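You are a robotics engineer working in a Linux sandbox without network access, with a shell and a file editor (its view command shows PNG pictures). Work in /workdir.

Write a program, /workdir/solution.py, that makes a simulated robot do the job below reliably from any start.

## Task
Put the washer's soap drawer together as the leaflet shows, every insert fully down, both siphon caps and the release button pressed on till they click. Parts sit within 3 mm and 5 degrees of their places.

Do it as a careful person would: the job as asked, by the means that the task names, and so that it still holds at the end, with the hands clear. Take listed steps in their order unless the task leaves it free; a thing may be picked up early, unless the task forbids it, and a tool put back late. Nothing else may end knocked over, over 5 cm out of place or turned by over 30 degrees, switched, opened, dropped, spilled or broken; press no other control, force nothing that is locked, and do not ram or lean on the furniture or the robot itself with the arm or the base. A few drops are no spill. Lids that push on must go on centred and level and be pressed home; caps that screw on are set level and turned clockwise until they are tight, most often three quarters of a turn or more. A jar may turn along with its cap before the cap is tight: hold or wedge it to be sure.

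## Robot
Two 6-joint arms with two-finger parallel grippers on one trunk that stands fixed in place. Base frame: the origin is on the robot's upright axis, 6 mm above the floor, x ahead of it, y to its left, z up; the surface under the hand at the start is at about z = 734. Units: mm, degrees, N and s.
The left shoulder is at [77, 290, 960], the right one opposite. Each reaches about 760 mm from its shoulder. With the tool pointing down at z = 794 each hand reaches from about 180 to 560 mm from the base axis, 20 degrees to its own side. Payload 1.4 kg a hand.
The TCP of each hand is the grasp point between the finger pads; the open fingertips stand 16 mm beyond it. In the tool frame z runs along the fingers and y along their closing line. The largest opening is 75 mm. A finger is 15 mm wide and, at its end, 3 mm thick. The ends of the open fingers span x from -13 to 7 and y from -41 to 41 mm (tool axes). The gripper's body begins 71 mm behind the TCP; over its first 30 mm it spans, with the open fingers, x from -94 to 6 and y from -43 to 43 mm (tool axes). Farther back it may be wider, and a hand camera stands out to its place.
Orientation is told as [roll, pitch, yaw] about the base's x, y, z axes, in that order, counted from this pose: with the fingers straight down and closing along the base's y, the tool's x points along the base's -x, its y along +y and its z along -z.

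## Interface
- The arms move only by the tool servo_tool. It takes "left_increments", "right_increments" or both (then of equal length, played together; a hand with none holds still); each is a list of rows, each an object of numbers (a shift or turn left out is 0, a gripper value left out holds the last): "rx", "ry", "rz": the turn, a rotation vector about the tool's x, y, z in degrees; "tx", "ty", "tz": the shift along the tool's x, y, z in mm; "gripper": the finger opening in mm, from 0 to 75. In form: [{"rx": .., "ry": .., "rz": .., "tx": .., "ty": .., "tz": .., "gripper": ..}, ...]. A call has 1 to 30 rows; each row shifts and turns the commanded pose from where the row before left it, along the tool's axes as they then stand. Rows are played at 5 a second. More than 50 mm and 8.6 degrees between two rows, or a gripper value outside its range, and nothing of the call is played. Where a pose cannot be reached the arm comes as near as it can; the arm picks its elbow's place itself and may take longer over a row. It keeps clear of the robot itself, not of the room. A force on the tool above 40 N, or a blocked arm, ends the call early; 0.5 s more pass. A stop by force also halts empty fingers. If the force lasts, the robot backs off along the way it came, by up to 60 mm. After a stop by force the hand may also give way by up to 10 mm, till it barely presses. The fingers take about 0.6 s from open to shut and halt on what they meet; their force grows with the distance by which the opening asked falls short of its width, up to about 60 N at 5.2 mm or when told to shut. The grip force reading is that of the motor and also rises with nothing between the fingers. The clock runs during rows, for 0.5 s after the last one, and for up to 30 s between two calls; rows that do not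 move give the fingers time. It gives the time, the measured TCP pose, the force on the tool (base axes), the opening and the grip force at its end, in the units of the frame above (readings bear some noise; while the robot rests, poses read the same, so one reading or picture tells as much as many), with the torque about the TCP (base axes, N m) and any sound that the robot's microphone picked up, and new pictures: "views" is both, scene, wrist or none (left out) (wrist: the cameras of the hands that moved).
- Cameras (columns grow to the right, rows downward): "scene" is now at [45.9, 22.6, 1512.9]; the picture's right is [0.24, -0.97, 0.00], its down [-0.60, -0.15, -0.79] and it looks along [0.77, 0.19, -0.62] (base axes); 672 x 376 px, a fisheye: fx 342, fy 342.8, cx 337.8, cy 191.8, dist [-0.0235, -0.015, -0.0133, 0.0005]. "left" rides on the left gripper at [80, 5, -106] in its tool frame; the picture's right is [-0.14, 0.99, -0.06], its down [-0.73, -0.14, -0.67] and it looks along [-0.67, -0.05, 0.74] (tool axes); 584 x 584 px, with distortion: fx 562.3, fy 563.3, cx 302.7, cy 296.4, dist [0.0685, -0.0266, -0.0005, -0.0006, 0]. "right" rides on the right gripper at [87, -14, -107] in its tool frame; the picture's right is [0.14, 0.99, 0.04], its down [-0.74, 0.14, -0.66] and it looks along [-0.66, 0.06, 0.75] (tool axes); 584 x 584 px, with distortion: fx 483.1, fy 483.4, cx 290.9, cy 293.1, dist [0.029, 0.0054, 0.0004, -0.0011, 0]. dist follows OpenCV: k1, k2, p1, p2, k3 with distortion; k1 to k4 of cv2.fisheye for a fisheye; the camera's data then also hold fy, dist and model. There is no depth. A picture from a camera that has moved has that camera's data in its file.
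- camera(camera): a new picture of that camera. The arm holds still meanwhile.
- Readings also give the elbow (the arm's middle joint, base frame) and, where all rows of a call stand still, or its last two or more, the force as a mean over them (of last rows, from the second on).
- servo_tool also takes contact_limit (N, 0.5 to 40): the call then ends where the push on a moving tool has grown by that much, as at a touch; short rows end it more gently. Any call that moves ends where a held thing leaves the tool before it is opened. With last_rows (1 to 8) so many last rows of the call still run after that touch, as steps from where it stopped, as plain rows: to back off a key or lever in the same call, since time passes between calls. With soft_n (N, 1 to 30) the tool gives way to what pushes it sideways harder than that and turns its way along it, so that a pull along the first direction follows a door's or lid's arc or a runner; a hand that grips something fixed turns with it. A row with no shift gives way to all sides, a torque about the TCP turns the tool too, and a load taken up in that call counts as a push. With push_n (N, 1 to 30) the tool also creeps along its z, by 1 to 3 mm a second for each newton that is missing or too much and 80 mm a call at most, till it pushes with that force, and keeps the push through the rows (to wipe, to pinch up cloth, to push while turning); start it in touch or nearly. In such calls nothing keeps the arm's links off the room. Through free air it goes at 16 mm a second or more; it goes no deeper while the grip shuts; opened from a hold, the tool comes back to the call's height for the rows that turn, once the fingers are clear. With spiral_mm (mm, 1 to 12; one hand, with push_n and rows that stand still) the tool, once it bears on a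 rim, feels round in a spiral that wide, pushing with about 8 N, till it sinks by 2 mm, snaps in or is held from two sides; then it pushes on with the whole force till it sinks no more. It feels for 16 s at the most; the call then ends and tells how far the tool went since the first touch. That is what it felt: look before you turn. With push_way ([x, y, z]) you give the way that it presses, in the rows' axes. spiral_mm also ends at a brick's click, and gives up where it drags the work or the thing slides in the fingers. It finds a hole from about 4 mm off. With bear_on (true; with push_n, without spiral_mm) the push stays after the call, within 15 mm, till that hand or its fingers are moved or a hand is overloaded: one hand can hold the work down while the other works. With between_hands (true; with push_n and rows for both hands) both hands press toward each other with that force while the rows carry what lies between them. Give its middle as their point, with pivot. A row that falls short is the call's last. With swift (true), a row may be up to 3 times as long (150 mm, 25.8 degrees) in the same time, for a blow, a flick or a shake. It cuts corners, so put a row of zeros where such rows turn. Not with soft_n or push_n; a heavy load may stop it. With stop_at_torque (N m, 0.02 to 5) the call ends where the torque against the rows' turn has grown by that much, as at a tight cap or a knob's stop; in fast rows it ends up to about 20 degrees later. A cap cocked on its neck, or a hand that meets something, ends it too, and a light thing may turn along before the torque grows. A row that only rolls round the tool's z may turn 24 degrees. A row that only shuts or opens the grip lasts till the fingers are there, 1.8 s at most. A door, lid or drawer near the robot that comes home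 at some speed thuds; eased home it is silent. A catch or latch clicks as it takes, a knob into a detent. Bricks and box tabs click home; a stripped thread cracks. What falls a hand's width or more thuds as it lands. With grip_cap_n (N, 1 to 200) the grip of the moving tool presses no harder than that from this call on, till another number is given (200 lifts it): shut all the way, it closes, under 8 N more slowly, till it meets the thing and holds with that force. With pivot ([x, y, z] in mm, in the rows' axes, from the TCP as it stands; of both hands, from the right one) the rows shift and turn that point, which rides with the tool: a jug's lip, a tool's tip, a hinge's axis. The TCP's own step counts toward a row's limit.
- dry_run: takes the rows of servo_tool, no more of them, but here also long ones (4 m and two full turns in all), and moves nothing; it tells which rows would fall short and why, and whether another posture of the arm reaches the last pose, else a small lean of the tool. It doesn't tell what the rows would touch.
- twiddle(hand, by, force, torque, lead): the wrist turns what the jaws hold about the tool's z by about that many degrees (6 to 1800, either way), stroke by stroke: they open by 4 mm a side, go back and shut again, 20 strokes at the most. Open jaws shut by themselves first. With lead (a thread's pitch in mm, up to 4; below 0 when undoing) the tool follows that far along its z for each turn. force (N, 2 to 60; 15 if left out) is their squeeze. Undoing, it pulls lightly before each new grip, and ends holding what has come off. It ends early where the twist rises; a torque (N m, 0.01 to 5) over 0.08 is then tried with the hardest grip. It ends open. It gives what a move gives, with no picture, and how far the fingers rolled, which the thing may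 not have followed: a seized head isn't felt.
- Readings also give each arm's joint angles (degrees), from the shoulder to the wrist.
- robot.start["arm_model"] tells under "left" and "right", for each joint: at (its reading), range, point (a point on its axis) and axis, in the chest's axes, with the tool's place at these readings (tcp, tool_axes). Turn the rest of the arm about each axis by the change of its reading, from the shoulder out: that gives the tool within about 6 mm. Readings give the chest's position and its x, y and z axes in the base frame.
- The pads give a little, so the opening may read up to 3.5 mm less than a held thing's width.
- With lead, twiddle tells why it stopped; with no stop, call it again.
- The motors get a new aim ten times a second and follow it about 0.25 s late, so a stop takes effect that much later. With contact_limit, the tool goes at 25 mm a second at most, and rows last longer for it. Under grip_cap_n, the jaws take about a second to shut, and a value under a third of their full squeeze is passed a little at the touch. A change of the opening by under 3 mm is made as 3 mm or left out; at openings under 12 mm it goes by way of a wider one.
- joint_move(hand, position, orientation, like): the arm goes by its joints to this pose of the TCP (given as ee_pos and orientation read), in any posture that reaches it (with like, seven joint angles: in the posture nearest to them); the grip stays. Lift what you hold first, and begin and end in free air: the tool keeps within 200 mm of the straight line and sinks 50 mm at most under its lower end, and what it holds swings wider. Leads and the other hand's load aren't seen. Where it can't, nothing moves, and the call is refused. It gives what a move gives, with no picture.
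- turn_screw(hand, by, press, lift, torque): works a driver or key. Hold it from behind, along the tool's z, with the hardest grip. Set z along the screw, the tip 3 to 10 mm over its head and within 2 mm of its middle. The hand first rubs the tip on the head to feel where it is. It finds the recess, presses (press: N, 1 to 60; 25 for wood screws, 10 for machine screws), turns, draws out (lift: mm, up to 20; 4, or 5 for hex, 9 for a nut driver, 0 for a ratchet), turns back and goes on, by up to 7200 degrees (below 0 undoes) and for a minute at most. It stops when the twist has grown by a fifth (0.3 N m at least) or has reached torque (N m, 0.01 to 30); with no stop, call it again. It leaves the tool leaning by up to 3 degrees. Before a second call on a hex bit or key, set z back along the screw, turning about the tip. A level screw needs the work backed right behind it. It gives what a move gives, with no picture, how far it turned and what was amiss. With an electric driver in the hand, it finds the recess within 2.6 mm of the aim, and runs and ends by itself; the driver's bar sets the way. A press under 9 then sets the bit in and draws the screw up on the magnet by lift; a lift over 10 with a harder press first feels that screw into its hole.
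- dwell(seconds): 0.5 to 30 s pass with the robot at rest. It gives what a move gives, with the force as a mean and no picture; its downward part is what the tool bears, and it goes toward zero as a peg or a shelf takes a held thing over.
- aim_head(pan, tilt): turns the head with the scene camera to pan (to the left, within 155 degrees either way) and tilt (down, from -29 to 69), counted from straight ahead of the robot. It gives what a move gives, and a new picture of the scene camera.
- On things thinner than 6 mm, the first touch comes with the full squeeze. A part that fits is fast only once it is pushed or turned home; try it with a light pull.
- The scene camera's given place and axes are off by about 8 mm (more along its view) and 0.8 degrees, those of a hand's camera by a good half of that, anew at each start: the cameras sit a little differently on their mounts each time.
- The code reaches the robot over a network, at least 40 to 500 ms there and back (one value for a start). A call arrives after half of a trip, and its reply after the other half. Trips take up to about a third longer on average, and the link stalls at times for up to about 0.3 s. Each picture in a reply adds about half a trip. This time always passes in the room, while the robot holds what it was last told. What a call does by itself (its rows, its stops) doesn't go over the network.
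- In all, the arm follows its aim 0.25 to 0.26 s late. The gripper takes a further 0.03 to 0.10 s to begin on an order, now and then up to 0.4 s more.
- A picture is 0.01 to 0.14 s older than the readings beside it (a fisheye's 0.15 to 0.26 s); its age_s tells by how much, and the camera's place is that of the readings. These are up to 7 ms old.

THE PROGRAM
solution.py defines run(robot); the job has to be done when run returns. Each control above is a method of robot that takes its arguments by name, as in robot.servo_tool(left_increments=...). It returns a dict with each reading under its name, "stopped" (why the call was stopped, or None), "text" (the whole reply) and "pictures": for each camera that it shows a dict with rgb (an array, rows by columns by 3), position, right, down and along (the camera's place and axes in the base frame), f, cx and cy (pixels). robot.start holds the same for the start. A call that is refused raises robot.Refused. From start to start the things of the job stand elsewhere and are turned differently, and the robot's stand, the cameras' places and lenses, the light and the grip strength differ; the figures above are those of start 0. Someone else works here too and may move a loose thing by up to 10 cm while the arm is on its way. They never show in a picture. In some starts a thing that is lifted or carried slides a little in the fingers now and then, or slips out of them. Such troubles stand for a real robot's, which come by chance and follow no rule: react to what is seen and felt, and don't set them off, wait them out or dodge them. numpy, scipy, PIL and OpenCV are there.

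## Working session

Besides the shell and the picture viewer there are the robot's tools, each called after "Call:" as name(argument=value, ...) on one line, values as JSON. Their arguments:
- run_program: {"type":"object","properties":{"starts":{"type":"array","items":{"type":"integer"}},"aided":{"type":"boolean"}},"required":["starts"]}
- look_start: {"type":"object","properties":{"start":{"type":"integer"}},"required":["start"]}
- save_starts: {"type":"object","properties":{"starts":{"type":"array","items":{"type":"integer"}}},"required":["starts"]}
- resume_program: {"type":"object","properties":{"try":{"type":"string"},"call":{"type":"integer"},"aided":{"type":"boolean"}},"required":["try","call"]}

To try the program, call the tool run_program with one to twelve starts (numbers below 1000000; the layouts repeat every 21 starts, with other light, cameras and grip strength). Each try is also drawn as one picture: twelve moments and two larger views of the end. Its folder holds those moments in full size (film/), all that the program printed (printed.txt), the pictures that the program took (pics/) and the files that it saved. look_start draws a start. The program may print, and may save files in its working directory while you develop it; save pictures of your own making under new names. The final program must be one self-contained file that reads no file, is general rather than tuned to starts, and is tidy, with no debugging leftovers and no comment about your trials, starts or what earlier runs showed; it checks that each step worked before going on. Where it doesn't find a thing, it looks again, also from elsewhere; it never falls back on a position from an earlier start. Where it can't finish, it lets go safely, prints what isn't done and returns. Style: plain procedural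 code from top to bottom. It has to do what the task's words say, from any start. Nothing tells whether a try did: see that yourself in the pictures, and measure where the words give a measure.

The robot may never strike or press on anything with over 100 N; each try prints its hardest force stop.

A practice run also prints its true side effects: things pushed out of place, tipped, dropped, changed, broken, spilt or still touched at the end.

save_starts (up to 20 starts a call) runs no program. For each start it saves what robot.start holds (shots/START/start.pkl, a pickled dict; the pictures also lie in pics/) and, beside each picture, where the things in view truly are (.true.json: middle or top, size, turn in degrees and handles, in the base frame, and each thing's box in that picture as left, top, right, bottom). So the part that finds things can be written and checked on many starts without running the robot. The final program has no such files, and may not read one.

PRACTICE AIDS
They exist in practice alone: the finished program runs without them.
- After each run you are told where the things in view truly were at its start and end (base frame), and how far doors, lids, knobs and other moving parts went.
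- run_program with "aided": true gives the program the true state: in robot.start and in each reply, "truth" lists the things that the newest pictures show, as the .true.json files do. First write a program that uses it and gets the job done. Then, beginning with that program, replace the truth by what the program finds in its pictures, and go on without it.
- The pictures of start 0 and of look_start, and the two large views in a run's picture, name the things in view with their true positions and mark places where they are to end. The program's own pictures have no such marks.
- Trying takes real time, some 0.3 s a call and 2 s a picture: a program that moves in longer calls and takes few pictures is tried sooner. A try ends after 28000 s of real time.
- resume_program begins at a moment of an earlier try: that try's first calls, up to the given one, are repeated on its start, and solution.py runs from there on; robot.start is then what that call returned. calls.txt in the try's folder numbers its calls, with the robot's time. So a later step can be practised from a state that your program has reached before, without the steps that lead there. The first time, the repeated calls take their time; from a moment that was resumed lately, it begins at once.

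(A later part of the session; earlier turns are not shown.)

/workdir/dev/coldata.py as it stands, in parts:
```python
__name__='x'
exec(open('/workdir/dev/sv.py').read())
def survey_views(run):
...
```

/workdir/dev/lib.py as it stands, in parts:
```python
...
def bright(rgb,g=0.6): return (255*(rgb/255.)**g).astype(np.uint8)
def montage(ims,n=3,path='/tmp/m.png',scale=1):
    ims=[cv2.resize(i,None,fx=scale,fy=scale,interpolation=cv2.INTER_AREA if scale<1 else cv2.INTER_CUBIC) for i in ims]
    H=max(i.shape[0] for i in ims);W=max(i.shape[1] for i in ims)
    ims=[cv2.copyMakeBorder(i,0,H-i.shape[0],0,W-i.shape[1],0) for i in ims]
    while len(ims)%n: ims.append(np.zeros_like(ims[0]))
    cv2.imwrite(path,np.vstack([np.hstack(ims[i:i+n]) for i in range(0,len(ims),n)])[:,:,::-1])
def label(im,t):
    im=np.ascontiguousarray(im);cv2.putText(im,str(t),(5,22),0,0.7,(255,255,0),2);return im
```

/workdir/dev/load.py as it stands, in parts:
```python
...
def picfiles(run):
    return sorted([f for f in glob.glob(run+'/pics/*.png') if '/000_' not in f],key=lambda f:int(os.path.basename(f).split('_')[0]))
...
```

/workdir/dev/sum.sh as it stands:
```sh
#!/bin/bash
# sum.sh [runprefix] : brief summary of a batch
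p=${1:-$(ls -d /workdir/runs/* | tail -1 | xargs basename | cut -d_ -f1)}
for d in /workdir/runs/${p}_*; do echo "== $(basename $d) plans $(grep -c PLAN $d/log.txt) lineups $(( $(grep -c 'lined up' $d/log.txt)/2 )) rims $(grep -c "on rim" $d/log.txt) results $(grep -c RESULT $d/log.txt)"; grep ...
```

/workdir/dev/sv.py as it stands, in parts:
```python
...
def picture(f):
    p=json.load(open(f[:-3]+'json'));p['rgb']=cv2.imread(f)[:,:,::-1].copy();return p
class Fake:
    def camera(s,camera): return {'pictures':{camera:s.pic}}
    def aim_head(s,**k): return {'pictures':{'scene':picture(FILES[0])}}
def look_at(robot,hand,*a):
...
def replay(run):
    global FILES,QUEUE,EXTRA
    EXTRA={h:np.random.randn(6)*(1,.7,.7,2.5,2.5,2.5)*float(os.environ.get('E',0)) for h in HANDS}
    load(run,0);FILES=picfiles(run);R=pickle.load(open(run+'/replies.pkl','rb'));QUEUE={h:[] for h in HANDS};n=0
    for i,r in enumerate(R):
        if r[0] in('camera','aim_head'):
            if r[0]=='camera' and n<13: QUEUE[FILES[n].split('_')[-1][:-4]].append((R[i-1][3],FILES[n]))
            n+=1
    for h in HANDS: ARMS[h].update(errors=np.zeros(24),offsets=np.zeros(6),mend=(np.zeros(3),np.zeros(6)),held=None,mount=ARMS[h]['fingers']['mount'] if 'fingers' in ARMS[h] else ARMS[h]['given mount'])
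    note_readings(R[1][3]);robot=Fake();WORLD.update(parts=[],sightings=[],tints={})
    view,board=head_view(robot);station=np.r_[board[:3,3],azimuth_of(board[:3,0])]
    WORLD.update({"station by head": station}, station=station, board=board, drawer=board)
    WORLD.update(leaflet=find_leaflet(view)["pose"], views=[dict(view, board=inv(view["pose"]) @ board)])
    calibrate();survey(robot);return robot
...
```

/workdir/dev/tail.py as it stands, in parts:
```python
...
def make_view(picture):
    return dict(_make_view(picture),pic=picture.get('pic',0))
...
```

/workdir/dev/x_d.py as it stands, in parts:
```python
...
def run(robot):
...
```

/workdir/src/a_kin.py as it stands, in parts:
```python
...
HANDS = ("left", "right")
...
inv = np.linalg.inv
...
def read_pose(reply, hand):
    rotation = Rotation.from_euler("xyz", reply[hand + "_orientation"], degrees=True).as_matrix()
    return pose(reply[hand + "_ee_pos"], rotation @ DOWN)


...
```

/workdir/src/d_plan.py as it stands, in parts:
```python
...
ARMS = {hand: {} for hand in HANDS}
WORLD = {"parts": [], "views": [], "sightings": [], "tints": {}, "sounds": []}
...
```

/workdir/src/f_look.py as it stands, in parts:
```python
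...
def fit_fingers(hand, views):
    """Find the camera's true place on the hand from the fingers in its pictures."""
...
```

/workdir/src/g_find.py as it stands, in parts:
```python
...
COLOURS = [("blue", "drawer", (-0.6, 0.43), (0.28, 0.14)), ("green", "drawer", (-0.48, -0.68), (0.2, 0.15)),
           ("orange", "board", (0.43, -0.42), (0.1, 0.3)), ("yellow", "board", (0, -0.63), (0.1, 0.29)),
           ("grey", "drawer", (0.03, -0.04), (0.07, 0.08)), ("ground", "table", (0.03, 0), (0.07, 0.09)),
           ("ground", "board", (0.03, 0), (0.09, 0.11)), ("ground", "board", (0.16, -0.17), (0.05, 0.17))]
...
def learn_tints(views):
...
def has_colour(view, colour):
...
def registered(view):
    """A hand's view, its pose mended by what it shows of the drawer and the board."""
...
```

Call:
run_program(starts=[2031,2020,2036,3006,3009,3012,3013,3014,3015,3016,3017,3019], aided=true)

```text
start 2031: the program ran to its end; ended at 1412 s after 909 calls; force stops 0; side effects: none; picture: runs/032_start2031/film.png
truly, at the start (base frame, mm): grey divider middle [475.0, 125.0, 783.0], turned 76.0 degrees; green liquid gate middle [601.0, 81.0, 783.0], turned 77.0 degrees; yellow strainer middle [436.0, -326.0, 783.0], turned 50.0 degrees; blue grille middle [681.0, -434.0, 762.0], turned 1.0 degrees; front panel middle [556.0, 224.0, 785.0], turned 88.0 degrees; blue siphon cap middle [613.0, -138.0, 760.0], turned 179.0 degrees; blue siphon cap middle [684.0, -380.0, 748.0], turned -3.0 degrees; orange release button middle [504.0, -484.0, 747.0], turned -30.0 degrees
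truly, at the end (base frame, mm): grey divider middle [542.0, -117.0, 787.0], turned 90.0 degrees; yellow strainer middle [483.0, -202.0, 787.0], turned 90.0 degrees; blue grille middle [542.0, -173.0, 803.0], turned 90.0 degrees; front panel middle [512.0, 4.0, 786.0], turned -90.0 degrees; blue siphon cap middle [542.0, -59.0, 774.0], turned 49.0 degrees
calls 909 pics 214 sim 1412 real 2248 wait 1778 mem 242

start 2020: the program ran to its end; ended at 945 s after 531 calls; force stops 0; side effects: none; picture: runs/032_start2020/film.png
truly, at the start (base frame, mm): grey divider middle [482.0, 218.0, 785.0], turned 96.0 degrees; green liquid gate middle [572.0, 171.0, 785.0], turned 78.0 degrees; yellow strainer middle [409.0, -362.0, 785.0], turned 179.0 degrees; blue grille middle [500.0, -276.0, 766.0], turned 2.0 degrees; front panel middle [494.0, 264.0, 787.0], turned 101.0 degrees; blue siphon cap middle [661.0, 224.0, 762.0], turned 101.0 degrees; blue siphon cap middle [646.0, -205.0, 756.0], turned 8.0 degrees; orange release button middle [359.0, -307.0, 752.0], turned 92.0 degrees; soap drawer middle [484.0, -35.0, 778.0], turned -96.0 degrees; drawer work board middle [525.0, -28.0, 755.0], turned -96.0 degrees
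truly, at the end (base frame, mm): grey divider middle [515.0, -27.0, 789.0], turned 84.0 degrees; green liquid gate middle [459.0, 4.0, 789.0], turned 84.0 degrees; yellow strainer middle [448.0, -106.0, 789.0], turned -96.0 degrees; blue grille middle [509.0, -82.0, 806.0], turned 84.0 degrees; front panel middle [497.0, 96.0, 788.0], turned -96.0 degrees; blue siphon cap middle [520.0, 31.0, 777.0], turned 17.0 degrees; orange release button middle [473.0, -151.0, 798.0], turned 69.0 degrees
calls 531 pics 110 sim 945 real 1452 wait 1081 mem 243

start 2036: the program ran to its end; ended at 1046 s after 586 calls; force stops 0; side effects: none; picture: runs/032_start2036/film.png
truly, at the start (base frame, mm): green liquid gate middle [560.0, 136.0, 790.0], turned 92.0 degrees; yellow strainer middle [382.0, -417.0, 784.0], turned 126.0 degrees; blue grille middle [549.0, -414.0, 771.0], turned 105.0 degrees; front panel middle [563.0, 199.0, 792.0], turned -81.0 degrees; blue siphon cap middle [615.0, -258.0, 767.0], turned 131.0 degrees; orange release button middle [395.0, -220.0, 754.0], turned 180.0 degrees; soap drawer middle [488.0, -98.0, 783.0], turned -88.0 degrees; drawer work board middle [527.0, -85.0, 760.0], turned -88.0 degrees
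truly, at the end (base frame, mm): grey divider middle [516.0, -86.0, 794.0], turned 92.0 degrees; yellow strainer middle [460.0, -173.0, 794.0], turned 92.0 degrees; blue grille middle [518.0, -141.0, 811.0], turned -88.0 degrees; front panel middle [482.0, 33.0, 793.0], turned -88.0 degrees; blue siphon cap middle [514.0, -28.0, 781.0], turned 132.0 degrees; orange release button middle [491.0, -215.0, 802.0], turned 71.0 degrees
calls 586 pics 144 sim 1046 real 1809 wait 1408 mem 243

start 3006: the program ran to its end; ended at 1390 s after 690 calls; force stops 0; side effects: none; picture: runs/032_start3006/film.png
truly, at the start (base frame, mm): grey divider middle [416.0, 261.0, 793.0], turned 77.0 degrees; green liquid gate middle [516.0, 222.0, 793.0], turned 92.0 degrees; yellow strainer middle [468.0, -283.0, 793.0], turned -69.0 degrees; blue grille middle [554.0, -236.0, 773.0], turned -178.0 degrees; front panel middle [540.0, 337.0, 795.0], turned 43.0 degrees; blue siphon cap middle [554.0, -9.0, 770.0], turned 21.0 degrees; blue siphon cap middle [620.0, -171.0, 770.0], turned -135.0 degrees; orange release button middle [398.0, -234.0, 769.0], turned 169.0 degrees; soap drawer middle [454.0, 10.0, 786.0], turned -87.0 degrees; drawer work board middle [493.0, 24.0, 763.0], turned -87.0 degrees
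truly, at the end (base frame, mm): grey divider middle [482.0, 23.0, 797.0], turned 93.0 degrees; green liquid gate middle [422.0, 44.0, 797.0], turned 93.0 degrees; yellow strainer middle [429.0, -66.0, 797.0], turned -87.0 degrees; blue grille middle [541.0, -98.0, 791.0], turned -135.0 degrees; front panel middle [447.0, 141.0, 796.0], turned -87.0 degrees; blue siphon cap middle [479.0, 80.0, 784.0], turned -95.0 degrees; orange release button middle [461.0, -107.0, 805.0], turned 44.0 degrees
FAILED grille the grille cannot be gripped where it lies
calls 690 pics 154 sim 1390 real 2016 wait 1541 mem 245

start 3009: the program ran to its end; ended at 749 s after 222 calls; force stops 0; side effects: none; picture: runs/032_start3009/film.png
truly, at the start (base frame, mm): grey divider middle [448.0, 190.0, 788.0], turned 100.0 degrees; green liquid gate middle [547.0, 151.0, 788.0], turned 73.0 degrees; yellow strainer middle [489.0, -285.0, 788.0], turned 40.0 degrees; blue grille middle [583.0, -380.0, 769.0], turned -27.0 degrees; front panel middle [602.0, 282.0, 790.0], turned -19.0 degrees; blue siphon cap middle [577.0, -103.0, 765.0], turned 69.0 degrees; blue siphon cap middle [414.0, 111.0, 765.0], turned -88.0 degrees; orange release button middle [446.0, -436.0, 752.0], turned 44.0 degrees; soap drawer middle [477.0, -59.0, 781.0], turned -89.0 degrees; drawer work board middle [517.0, -47.0, 758.0], turned -89.0 degrees
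truly, at the end (base frame, mm): grey divider middle [449.0, 190.0, 788.0], turned 100.0 degrees; green liquid gate middle [547.0, 151.0, 788.0], turned 73.0 degrees; yellow strainer middle [489.0, -285.0, 788.0], turned 40.0 degrees; blue grille middle [583.0, -380.0, 769.0], turned -27.0 degrees; front panel middle [602.0, 282.0, 790.0], turned -19.0 degrees; blue siphon cap middle [505.0, 11.0, 779.0], turned -147.0 degrees; orange release button middle [446.0, -436.0, 752.0], turned 44.0 degrees
FAILED second siphon cap the second siphon cap cannot be gripped where it lies
calls 222 pics 67 sim 749 real 1277 wait 558 mem 242

start 3012: the program ran to its end; ended at 203 s after 69 calls; force stops 0; side effects: none; picture: runs/032_start3012/film.png
truly, at the start (base frame, mm): grey divider middle [457.0, 84.0, 787.0], turned 79.0 degrees; green liquid gate middle [564.0, 32.0, 787.0], turned 69.0 degrees; yellow strainer middle [438.0, -344.0, 787.0], turned 66.0 degrees; blue grille middle [489.0, -485.0, 768.0], turned -44.0 degrees; front panel middle [499.0, 176.0, 789.0], turned -115.0 degrees; blue siphon cap middle [588.0, -302.0, 764.0], turned 50.0 degrees; blue siphon cap middle [569.0, -374.0, 764.0], turned -120.0 degrees; orange release button middle [403.0, -472.0, 763.0], turned -7.0 degrees
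truly, at the end (base frame, mm): grey divider middle [457.0, 84.0, 787.0], turned 79.0 degrees; green liquid gate middle [564.0, 32.0, 787.0], turned 69.0 degrees; front panel middle [499.0, 176.0, 789.0], turned -115.0 degrees; soap drawer middle [454.0, -169.0, 780.0], turned -94.0 degrees; drawer work board middle [495.0, -160.0, 757.0], turned -94.0 degrees; soap drawer leaflet middle [745.0, -117.0, 877.0], turned -97.0 degrees
Traceback (most recent call last):
  File "solution.py", line 2273, in run
    else: _run(Proxy(robot))
          ~~~~^^^^^^^^^^^^^^
  File "solution.py", line 2220, in run
    survey(robot);find_parts(robot)
                  ~~~~~~~~~~^^^^^^^
  File "solution.py", line 1678, in find_parts
    search_for(robot, part)
    ~~~~~~~~~~^^^^^^^^^^^^^
  File "solution.py", line 1665, in search_for
    raise Trouble(f"the {part['kind']} is not to be found")
<run_path>.Trouble: the strainer is not to be found

calls 69 pics 32 sim 203 real 433 wait 139 mem 243

start 3013: the program ran to its end; ended at 1222 s after 573 calls; force stops 0; side effects: none; picture: runs/032_start3013/film.png
truly, at the start (base frame, mm): grey divider middle [553.0, 168.0, 790.0], turned -106.0 degrees; green liquid gate middle [465.0, 141.0, 790.0], turned -87.0 degrees; yellow strainer middle [327.0, -240.0, 785.0], turned 128.0 degrees; blue grille middle [535.0, -418.0, 770.0], turned -31.0 degrees; front panel middle [425.0, 230.0, 792.0], turned 109.0 degrees; blue siphon cap middle [463.0, -371.0, 767.0], turned 160.0 degrees; orange release button middle [324.0, -174.0, 754.0], turned 76.0 degrees; soap drawer middle [453.0, -73.0, 783.0], turned -96.0 degrees; drawer work board middle [494.0, -66.0, 760.0], turned -96.0 degrees
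truly, at the end (base frame, mm): grey divider middle [483.0, -65.0, 794.0], turned -96.0 degrees; green liquid gate middle [427.0, -34.0, 794.0], turned -96.0 degrees; yellow strainer middle [416.0, -143.0, 794.0], turned 84.0 degrees; blue grille middle [477.0, -121.0, 810.0], turned 84.0 degrees; front panel middle [467.0, 58.0, 793.0], turned -96.0 degrees; blue siphon cap middle [489.0, -7.0, 781.0], turned 107.0 degrees; orange release button middle [440.0, -189.0, 802.0], turned -97.0 degrees
calls 573 pics 122 sim 1222 real 1758 wait 1375 mem 243

start 3014: the program ran to its end; ended at 1218 s after 624 calls; force stops 0; side effects: none; picture: runs/032_start3014/film.png
truly, at the start (base frame, mm): grey divider middle [437.0, 199.0, 789.0], turned 74.0 degrees; green liquid gate middle [537.0, 235.0, 789.0], turned 93.0 degrees; yellow strainer middle [404.0, -360.0, 783.0], turned 78.0 degrees; blue grille middle [537.0, -275.0, 769.0], turned -122.0 degrees; front panel middle [466.0, 303.0, 791.0], turned 110.0 degrees; blue siphon cap middle [509.0, 271.0, 766.0], turned -166.0 degrees; orange release button middle [394.0, -253.0, 753.0], turned -94.0 degrees; soap drawer middle [471.0, -1.0, 782.0], turned -87.0 degrees; drawer work board middle [510.0, 13.0, 759.0], turned -87.0 degrees
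truly, at the end (base frame, mm): yellow strainer middle [446.0, -76.0, 793.0], turned 93.0 degrees; blue grille middle [503.0, -43.0, 809.0], turned -87.0 degrees; front panel middle [463.0, 131.0, 792.0], turned -87.0 degrees; blue siphon cap middle [497.0, 70.0, 780.0], turned -156.0 degrees; orange release button middle [478.0, -117.0, 801.0], turned 27.0 degrees
calls 624 pics 130 sim 1218 real 1735 wait 1333 mem 244

start 3015: the program ran to its end; ended at 994 s after 562 calls; force stops 0; side effects: drawer front is still touched; picture: runs/032_start3015/film.png
truly, at the start (base frame, mm): grey divider middle [597.0, 86.0, 774.0], turned -90.0 degrees; green liquid gate middle [498.0, 117.0, 774.0], turned 85.0 degrees; yellow strainer middle [381.0, -276.0, 762.0], turned 85.0 degrees; blue grille middle [540.0, -388.0, 754.0], turned 84.0 degrees; front panel middle [463.0, 228.0, 776.0], turned 173.0 degrees; blue siphon cap middle [629.0, 143.0, 751.0], turned -31.0 degrees; orange release button middle [450.0, -485.0, 738.0], turned 150.0 degrees; soap drawer middle [504.0, -115.0, 767.0], turned -95.0 degrees; drawer work board middle [545.0, -107.0, 744.0], turned -95.0 degrees
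truly, at the end (base frame, mm): grey divider middle [534.0, -107.0, 778.0], turned -95.0 degrees; yellow strainer middle [469.0, -187.0, 778.0], turned 85.0 degrees; blue grille middle [529.0, -163.0, 794.0], turned -95.0 degrees; front panel middle [315.0, -461.0, 935.0], turned -91.0 degrees; orange release button middle [494.0, -232.0, 786.0], turned 109.0 degrees
FAILED front panel the right hand cannot reach its goal
calls 562 pics 122 sim 994 real 1501 wait 1103 mem 245

start 3016: the program ran to its end; ended at 1151 s after 608 calls; force stops 0; side effects: none; picture: runs/032_start3016/film.png
truly, at the start (base frame, mm): grey divider middle [455.0, 158.0, 787.0], turned 93.0 degrees; green liquid gate middle [560.0, 164.0, 787.0], turned 94.0 degrees; yellow strainer middle [396.0, -363.0, 775.0], turned 20.0 degrees; blue grille middle [592.0, -337.0, 768.0], turned 3.0 degrees; front panel middle [422.0, 211.0, 789.0], turned -115.0 degrees; blue siphon cap middle [627.0, 192.0, 764.0], turned -166.0 degrees; blue siphon cap middle [579.0, -241.0, 764.0], turned -49.0 degrees; orange release button middle [408.0, -221.0, 751.0], turned 21.0 degrees; soap drawer middle [494.0, -72.0, 780.0], turned -87.0 degrees; drawer work board middle [533.0, -58.0, 757.0], turned -87.0 degrees
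truly, at the end (base frame, mm): grey divider middle [522.0, -58.0, 791.0], turned 94.0 degrees; green liquid gate middle [463.0, -37.0, 791.0], turned 94.0 degrees; yellow strainer middle [470.0, -147.0, 791.0], turned 94.0 degrees; blue grille middle [526.0, -114.0, 808.0], turned 94.0 degrees; front panel middle [485.0, 60.0, 790.0], turned -86.0 degrees; orange release button middle [501.0, -188.0, 799.0], turned -7.0 degrees
calls 608 pics 127 sim 1151 real 1613 wait 1215 mem 243

start 3017: the program ran to its end; ended at 1227 s after 702 calls; force stops 0; side effects: none; picture: runs/032_start3017/film.png
truly, at the start (base frame, mm): grey divider middle [542.0, 236.0, 791.0], turned -76.0 degrees; green liquid gate middle [445.0, 232.0, 791.0], turned -86.0 degrees; yellow strainer middle [492.0, -275.0, 791.0], turned 110.0 degrees; blue grille middle [615.0, -260.0, 772.0], turned -140.0 degrees; front panel middle [465.0, 327.0, 793.0], turned -88.0 degrees; blue siphon cap middle [545.0, -149.0, 768.0], turned 46.0 degrees; orange release button middle [395.0, -247.0, 755.0], turned -35.0 degrees
truly, at the end (base frame, mm): grey divider middle [501.0, 32.0, 795.0], turned -86.0 degrees; green liquid gate middle [441.0, 53.0, 795.0], turned -86.0 degrees; yellow strainer middle [449.0, -57.0, 795.0], turned 94.0 degrees; blue grille middle [505.0, -23.0, 812.0], turned -86.0 degrees; front panel middle [464.0, 150.0, 794.0], turned -86.0 degrees; blue siphon cap middle [497.0, 90.0, 783.0], turned 59.0 degrees
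calls 702 pics 153 sim 1227 real 1849 wait 1406 mem 244

start 3019: the program ran to its end; ended at 916 s after 483 calls; force stops 0; side effects: none; picture: runs/032_start3019/film.png
truly, at the start (base frame, mm): grey divider middle [454.0, 185.0, 786.0], turned 87.0 degrees; green liquid gate middle [559.0, 179.0, 786.0], turned -93.0 degrees; yellow strainer middle [450.0, -231.0, 786.0], turned 92.0 degrees; blue grille middle [587.0, -369.0, 767.0], turned 42.0 degrees; front panel middle [424.0, 257.0, 788.0], turned -72.0 degrees; blue siphon cap middle [612.0, 32.0, 763.0], turned -154.0 degrees; orange release button middle [390.0, -344.0, 762.0], turned 80.0 degrees
truly, at the end (base frame, mm): grey divider middle [496.0, -39.0, 790.0], turned 87.0 degrees; green liquid gate middle [438.0, -10.0, 790.0], turned -93.0 degrees; yellow strainer middle [432.0, -120.0, 790.0], turned 87.0 degrees; blue grille middle [493.0, -94.0, 807.0], turned 87.0 degrees; front panel middle [473.0, 84.0, 789.0], turned -93.0 degrees; blue siphon cap middle [499.0, 20.0, 777.0], turned 110.0 degrees; orange release button middle [459.0, -164.0, 798.0], turned 61.0 degrees
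calls 483 pics 109 sim 916 real 1425 wait 1045 mem 242
```

```bash
cd /workdir; bash dev/sum.sh 032 "TROUBLE|!! |DROP" | awk '{k=$0; sub(/^[0-9]+\/[0-9]+ /,"",k); if(k!=p) print; p=k}' | cut -c1-110; grep "spot\|inspect" runs/032_start3012/log.txt | head -14; cat > dev/col3.py <<'E'
import sys;A=sys.argv[1:];__name__='x'
exec(open('/workdir/dev/sv.py').read())
VERB=0;run=A[0]
_load=load
def load(run,k):
    _load('runs/032_start3019',0);S=pickle.load(open(run+'/replies.pkl','rb'))
    for h in HANDS:
        p=picture(run+'/pics/000_%s.png'%h);f=[f for f in picfiles(run) if h in f][0];c=int(os.path.basename(f)[:3])
        i=[i for i,r in enumerate(S) if r[0] in('camera','aim_head')][picfiles(run).index(f)]
        ARMS[h]['given mount']=inv(read_pose(S[i-1][3],h))@make_view(picture(f))['pose'];ARMS[h].pop('fingers',0);fit_fingers(h,[dict(make_view(p),gap=75)])
replay(run);views=WORLD['views'];learn_tints(views);print({k:v.round(2).tolist() for k,v in WORLD['tints'].items()})
views=[registered(v) if v['camera'] in HANDS else v for v in views];pickle.dump((ARMS,WORLD),open('/tmp/w%s.pkl'%run.split('start')[1],'wb'));ims=[]
PAL={'blue':(0,0,255),'orange':(255,80,0),'yellow':(255,255,0),'green':(0,255,0),'grey':(200,200,200),'ground':(60,40,20)}
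for n in A[1:]:
    v=views[int(n)];has_colour(v,'blue');m=np.array([PAL[c[0]] for c in COLOURS],np.uint8)[v['colours']]
    ims+=[label(cv2.resize(bright(v['raw']),(380,380))[::-1,::-1].copy(),n),cv2.resize(m,(380,380))[::-1,::-1].copy()]
montage(ims,4)
E
python dev/col3.py runs/032_start3012 10 11 12 2 2>&1 | sed 's/0000[0-9]*//g;s/9999[0-9]*/9/g'
```

```text
== 032_start2020 plans 15 lineups 8 rims 6 results 8
== 032_start2031 plans 15 lineups 14 rims 43 results 8
153/34 !! stopped in row 26 (right hand): the held thing left the tool; the commanded pose is now the measured
153/34 TROUBLE the right arm was stopped: stopped in row 26 (right hand): the held thing left the tool; the co
153/34 TROUBLE the cap is not where it should be
520/116 !! stopped in row 23 (left hand): the held thing left the tool; the commanded pose is now the measured
520/116 TROUBLE the left arm was stopped: stopped in row 23 (left hand): the held thing left the tool; the com
520/116 TROUBLE the panel is not where it should be
841/201 TROUBLE the front panel does not go in
== 032_start2036 plans 11 lineups 12 rims 21 results 8
== 032_start3006 plans 17 lineups 9 rims 13 results 7
54/15 DROP cap 0.18
55/15 !! None ['heard: thud']
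57/15 TROUBLE the cap is not where it should be
169/34 !! stopped in row 24 (right hand): the held thing left the tool; the commanded pose is now the measured
169/34 TROUBLE the right arm was stopped: stopped in row 24 (right hand): the held thing left the tool; the co
169/34 TROUBLE the cap is not where it should be
351/68 DROP grille 0.72
355/68 TROUBLE the grille is not where it should be
373/76 TROUBLE the grille cannot be gripped where it lies
469/102 DROP strainer 0.56
474/102 TROUBLE the strainer is not where it should be
== 032_start3009 plans 4 lineups 1 rims 0 results 1
48/15 DROP cap 0.28
51/15 TROUBLE the cap is not where it should be
178/46 TROUBLE the second siphon cap cannot be gripped where it lies
== 032_start3012 plans 0 lineups 0 rims 0 results 0
== 032_start3013 plans 17 lineups 8 rims 5 results 8
92/26 TROUBLE the cap is not where it should be
179/42 DROP divider 0.14
184/42 TROUBLE the divider is not where it should be
246/55 DROP grille 0.15
251/55 TROUBLE the grille is not where it should be
404/90 DROP button 0.07
407/90 TROUBLE the button is not where it should be
== 032_start3014 plans 19 lineups 8 rims 4 results 8
249/52 TROUBLE the grille is not where it should be
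304/67 DROP gate 0.07
309/67 TROUBLE the gate is not where it should be
425/92 DROP button 0.68
429/92 TROUBLE the button is not where it should be
534/111 DROP panel 0.47
537/111 TROUBLE the panel is not where it should be
550/116 TROUBLE the left arm was stopped: out of reach
== 032_start3015 plans 15 lineups 9 rims 6 results 7
46/15 DROP cap 0.63
47/15 !! None ['heard: thud']
49/15 TROUBLE the cap is not where it should be
382/86 DROP button 0.38
386/86 TROUBLE the button is not where it should be
438/99 !! stopped in row 2 (left hand): the held thing left the tool; the commanded pose is now the measured o
438/99 TROUBLE the left arm was stopped: stopped in row 2 (left hand): the held thing left the tool; the comma
453/101 DROP panel 0.51
457/101 TROUBLE the panel is not where it should be
560/122 TROUBLE the right hand cannot reach its goal
== 032_start3016 plans 17 lineups 8 rims 5 results 8
156/35 TROUBLE the cap is not where it should be
261/54 DROP divider 0.22
262/54 !! None ['heard: thud']
266/54 TROUBLE the divider is not where it should be
462/97 DROP button 0.48
466/97 TROUBLE the button is not where it should be
527/110 DROP panel 0.45
531/110 TROUBLE the panel is not where it should be
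== 032_start3017 plans 18 lineups 10 rims 14 results 8
58/18 TROUBLE the cap is not where it should be
307/63 DROP grille 0.49
312/63 TROUBLE the grille is not where it should be
494/110 DROP strainer 0.01
499/110 TROUBLE the strainer is not where it should be
604/133 DROP panel 0.22
608/133 TROUBLE the panel is not where it should be
== 032_start3019 plans 14 lineups 8 rims 4 results 8
225/48 DROP grille 0.33
230/48 TROUBLE the grille is not where it should be
366/81 DROP button 0.32
367/81 !! None ['heard: thud']
370/81 TROUBLE the button is not where it should be
425/94 DROP panel 0.74
429/94 TROUBLE the panel is not where it should be
29/13    spot grille [ 480.  -480.   754.5] [10 12 11] 0.82 0.82
29/13    spot strainer [ 405.  -340.   754.5] [11 12  9] 0.02 0.54
29/13    spot strainer [ 420.  -285.   754.5] [11 12  6] 0.0 0.04
34/15    spot strainer [ 400.  -330.   754.5] [1 0] 0.11 0.54
52/24    spot strainer [ 415.  -350.   754.5] [4 0 1] 0.11 0.55
52/24    spot strainer [ 465.  -350.   754.5] [0 1] 0.13 0.57
52/24    spot strainer [ 370.  -335.   754.5] [0 4] 0.06 0.23
54/25    spot strainer [ 400.  -335.   754.5] [3 0 4] 0.1 0.6
54/25    spot strainer [ 450.  -345.   754.5] [4 0 3] 0.1 0.6
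66/31    spot strainer [ 415.  -345.   754.5] [2 0] 0.12 0.56
69/32    spot strainer [ 415.  -345.   754.5] [1 0] 0.12 0.56
{('left', 'drawer'): [0.0, 0.009], ('scene', 'drawer'): [-0.159, 0.05], ('right', 'drawer'): [-0.059, -0.039], ('left', 'board'): [0.209, -0.439], ('scene', 'board'): [0.05, -0.379], ('right', 'board'): [0.14, -0.419], ('left', 'table'): [-0.259, -0.259], ('scene', 'table'): [-0.409, -0.209], ('right', 'table'): [-0.25, -0.239]}
```

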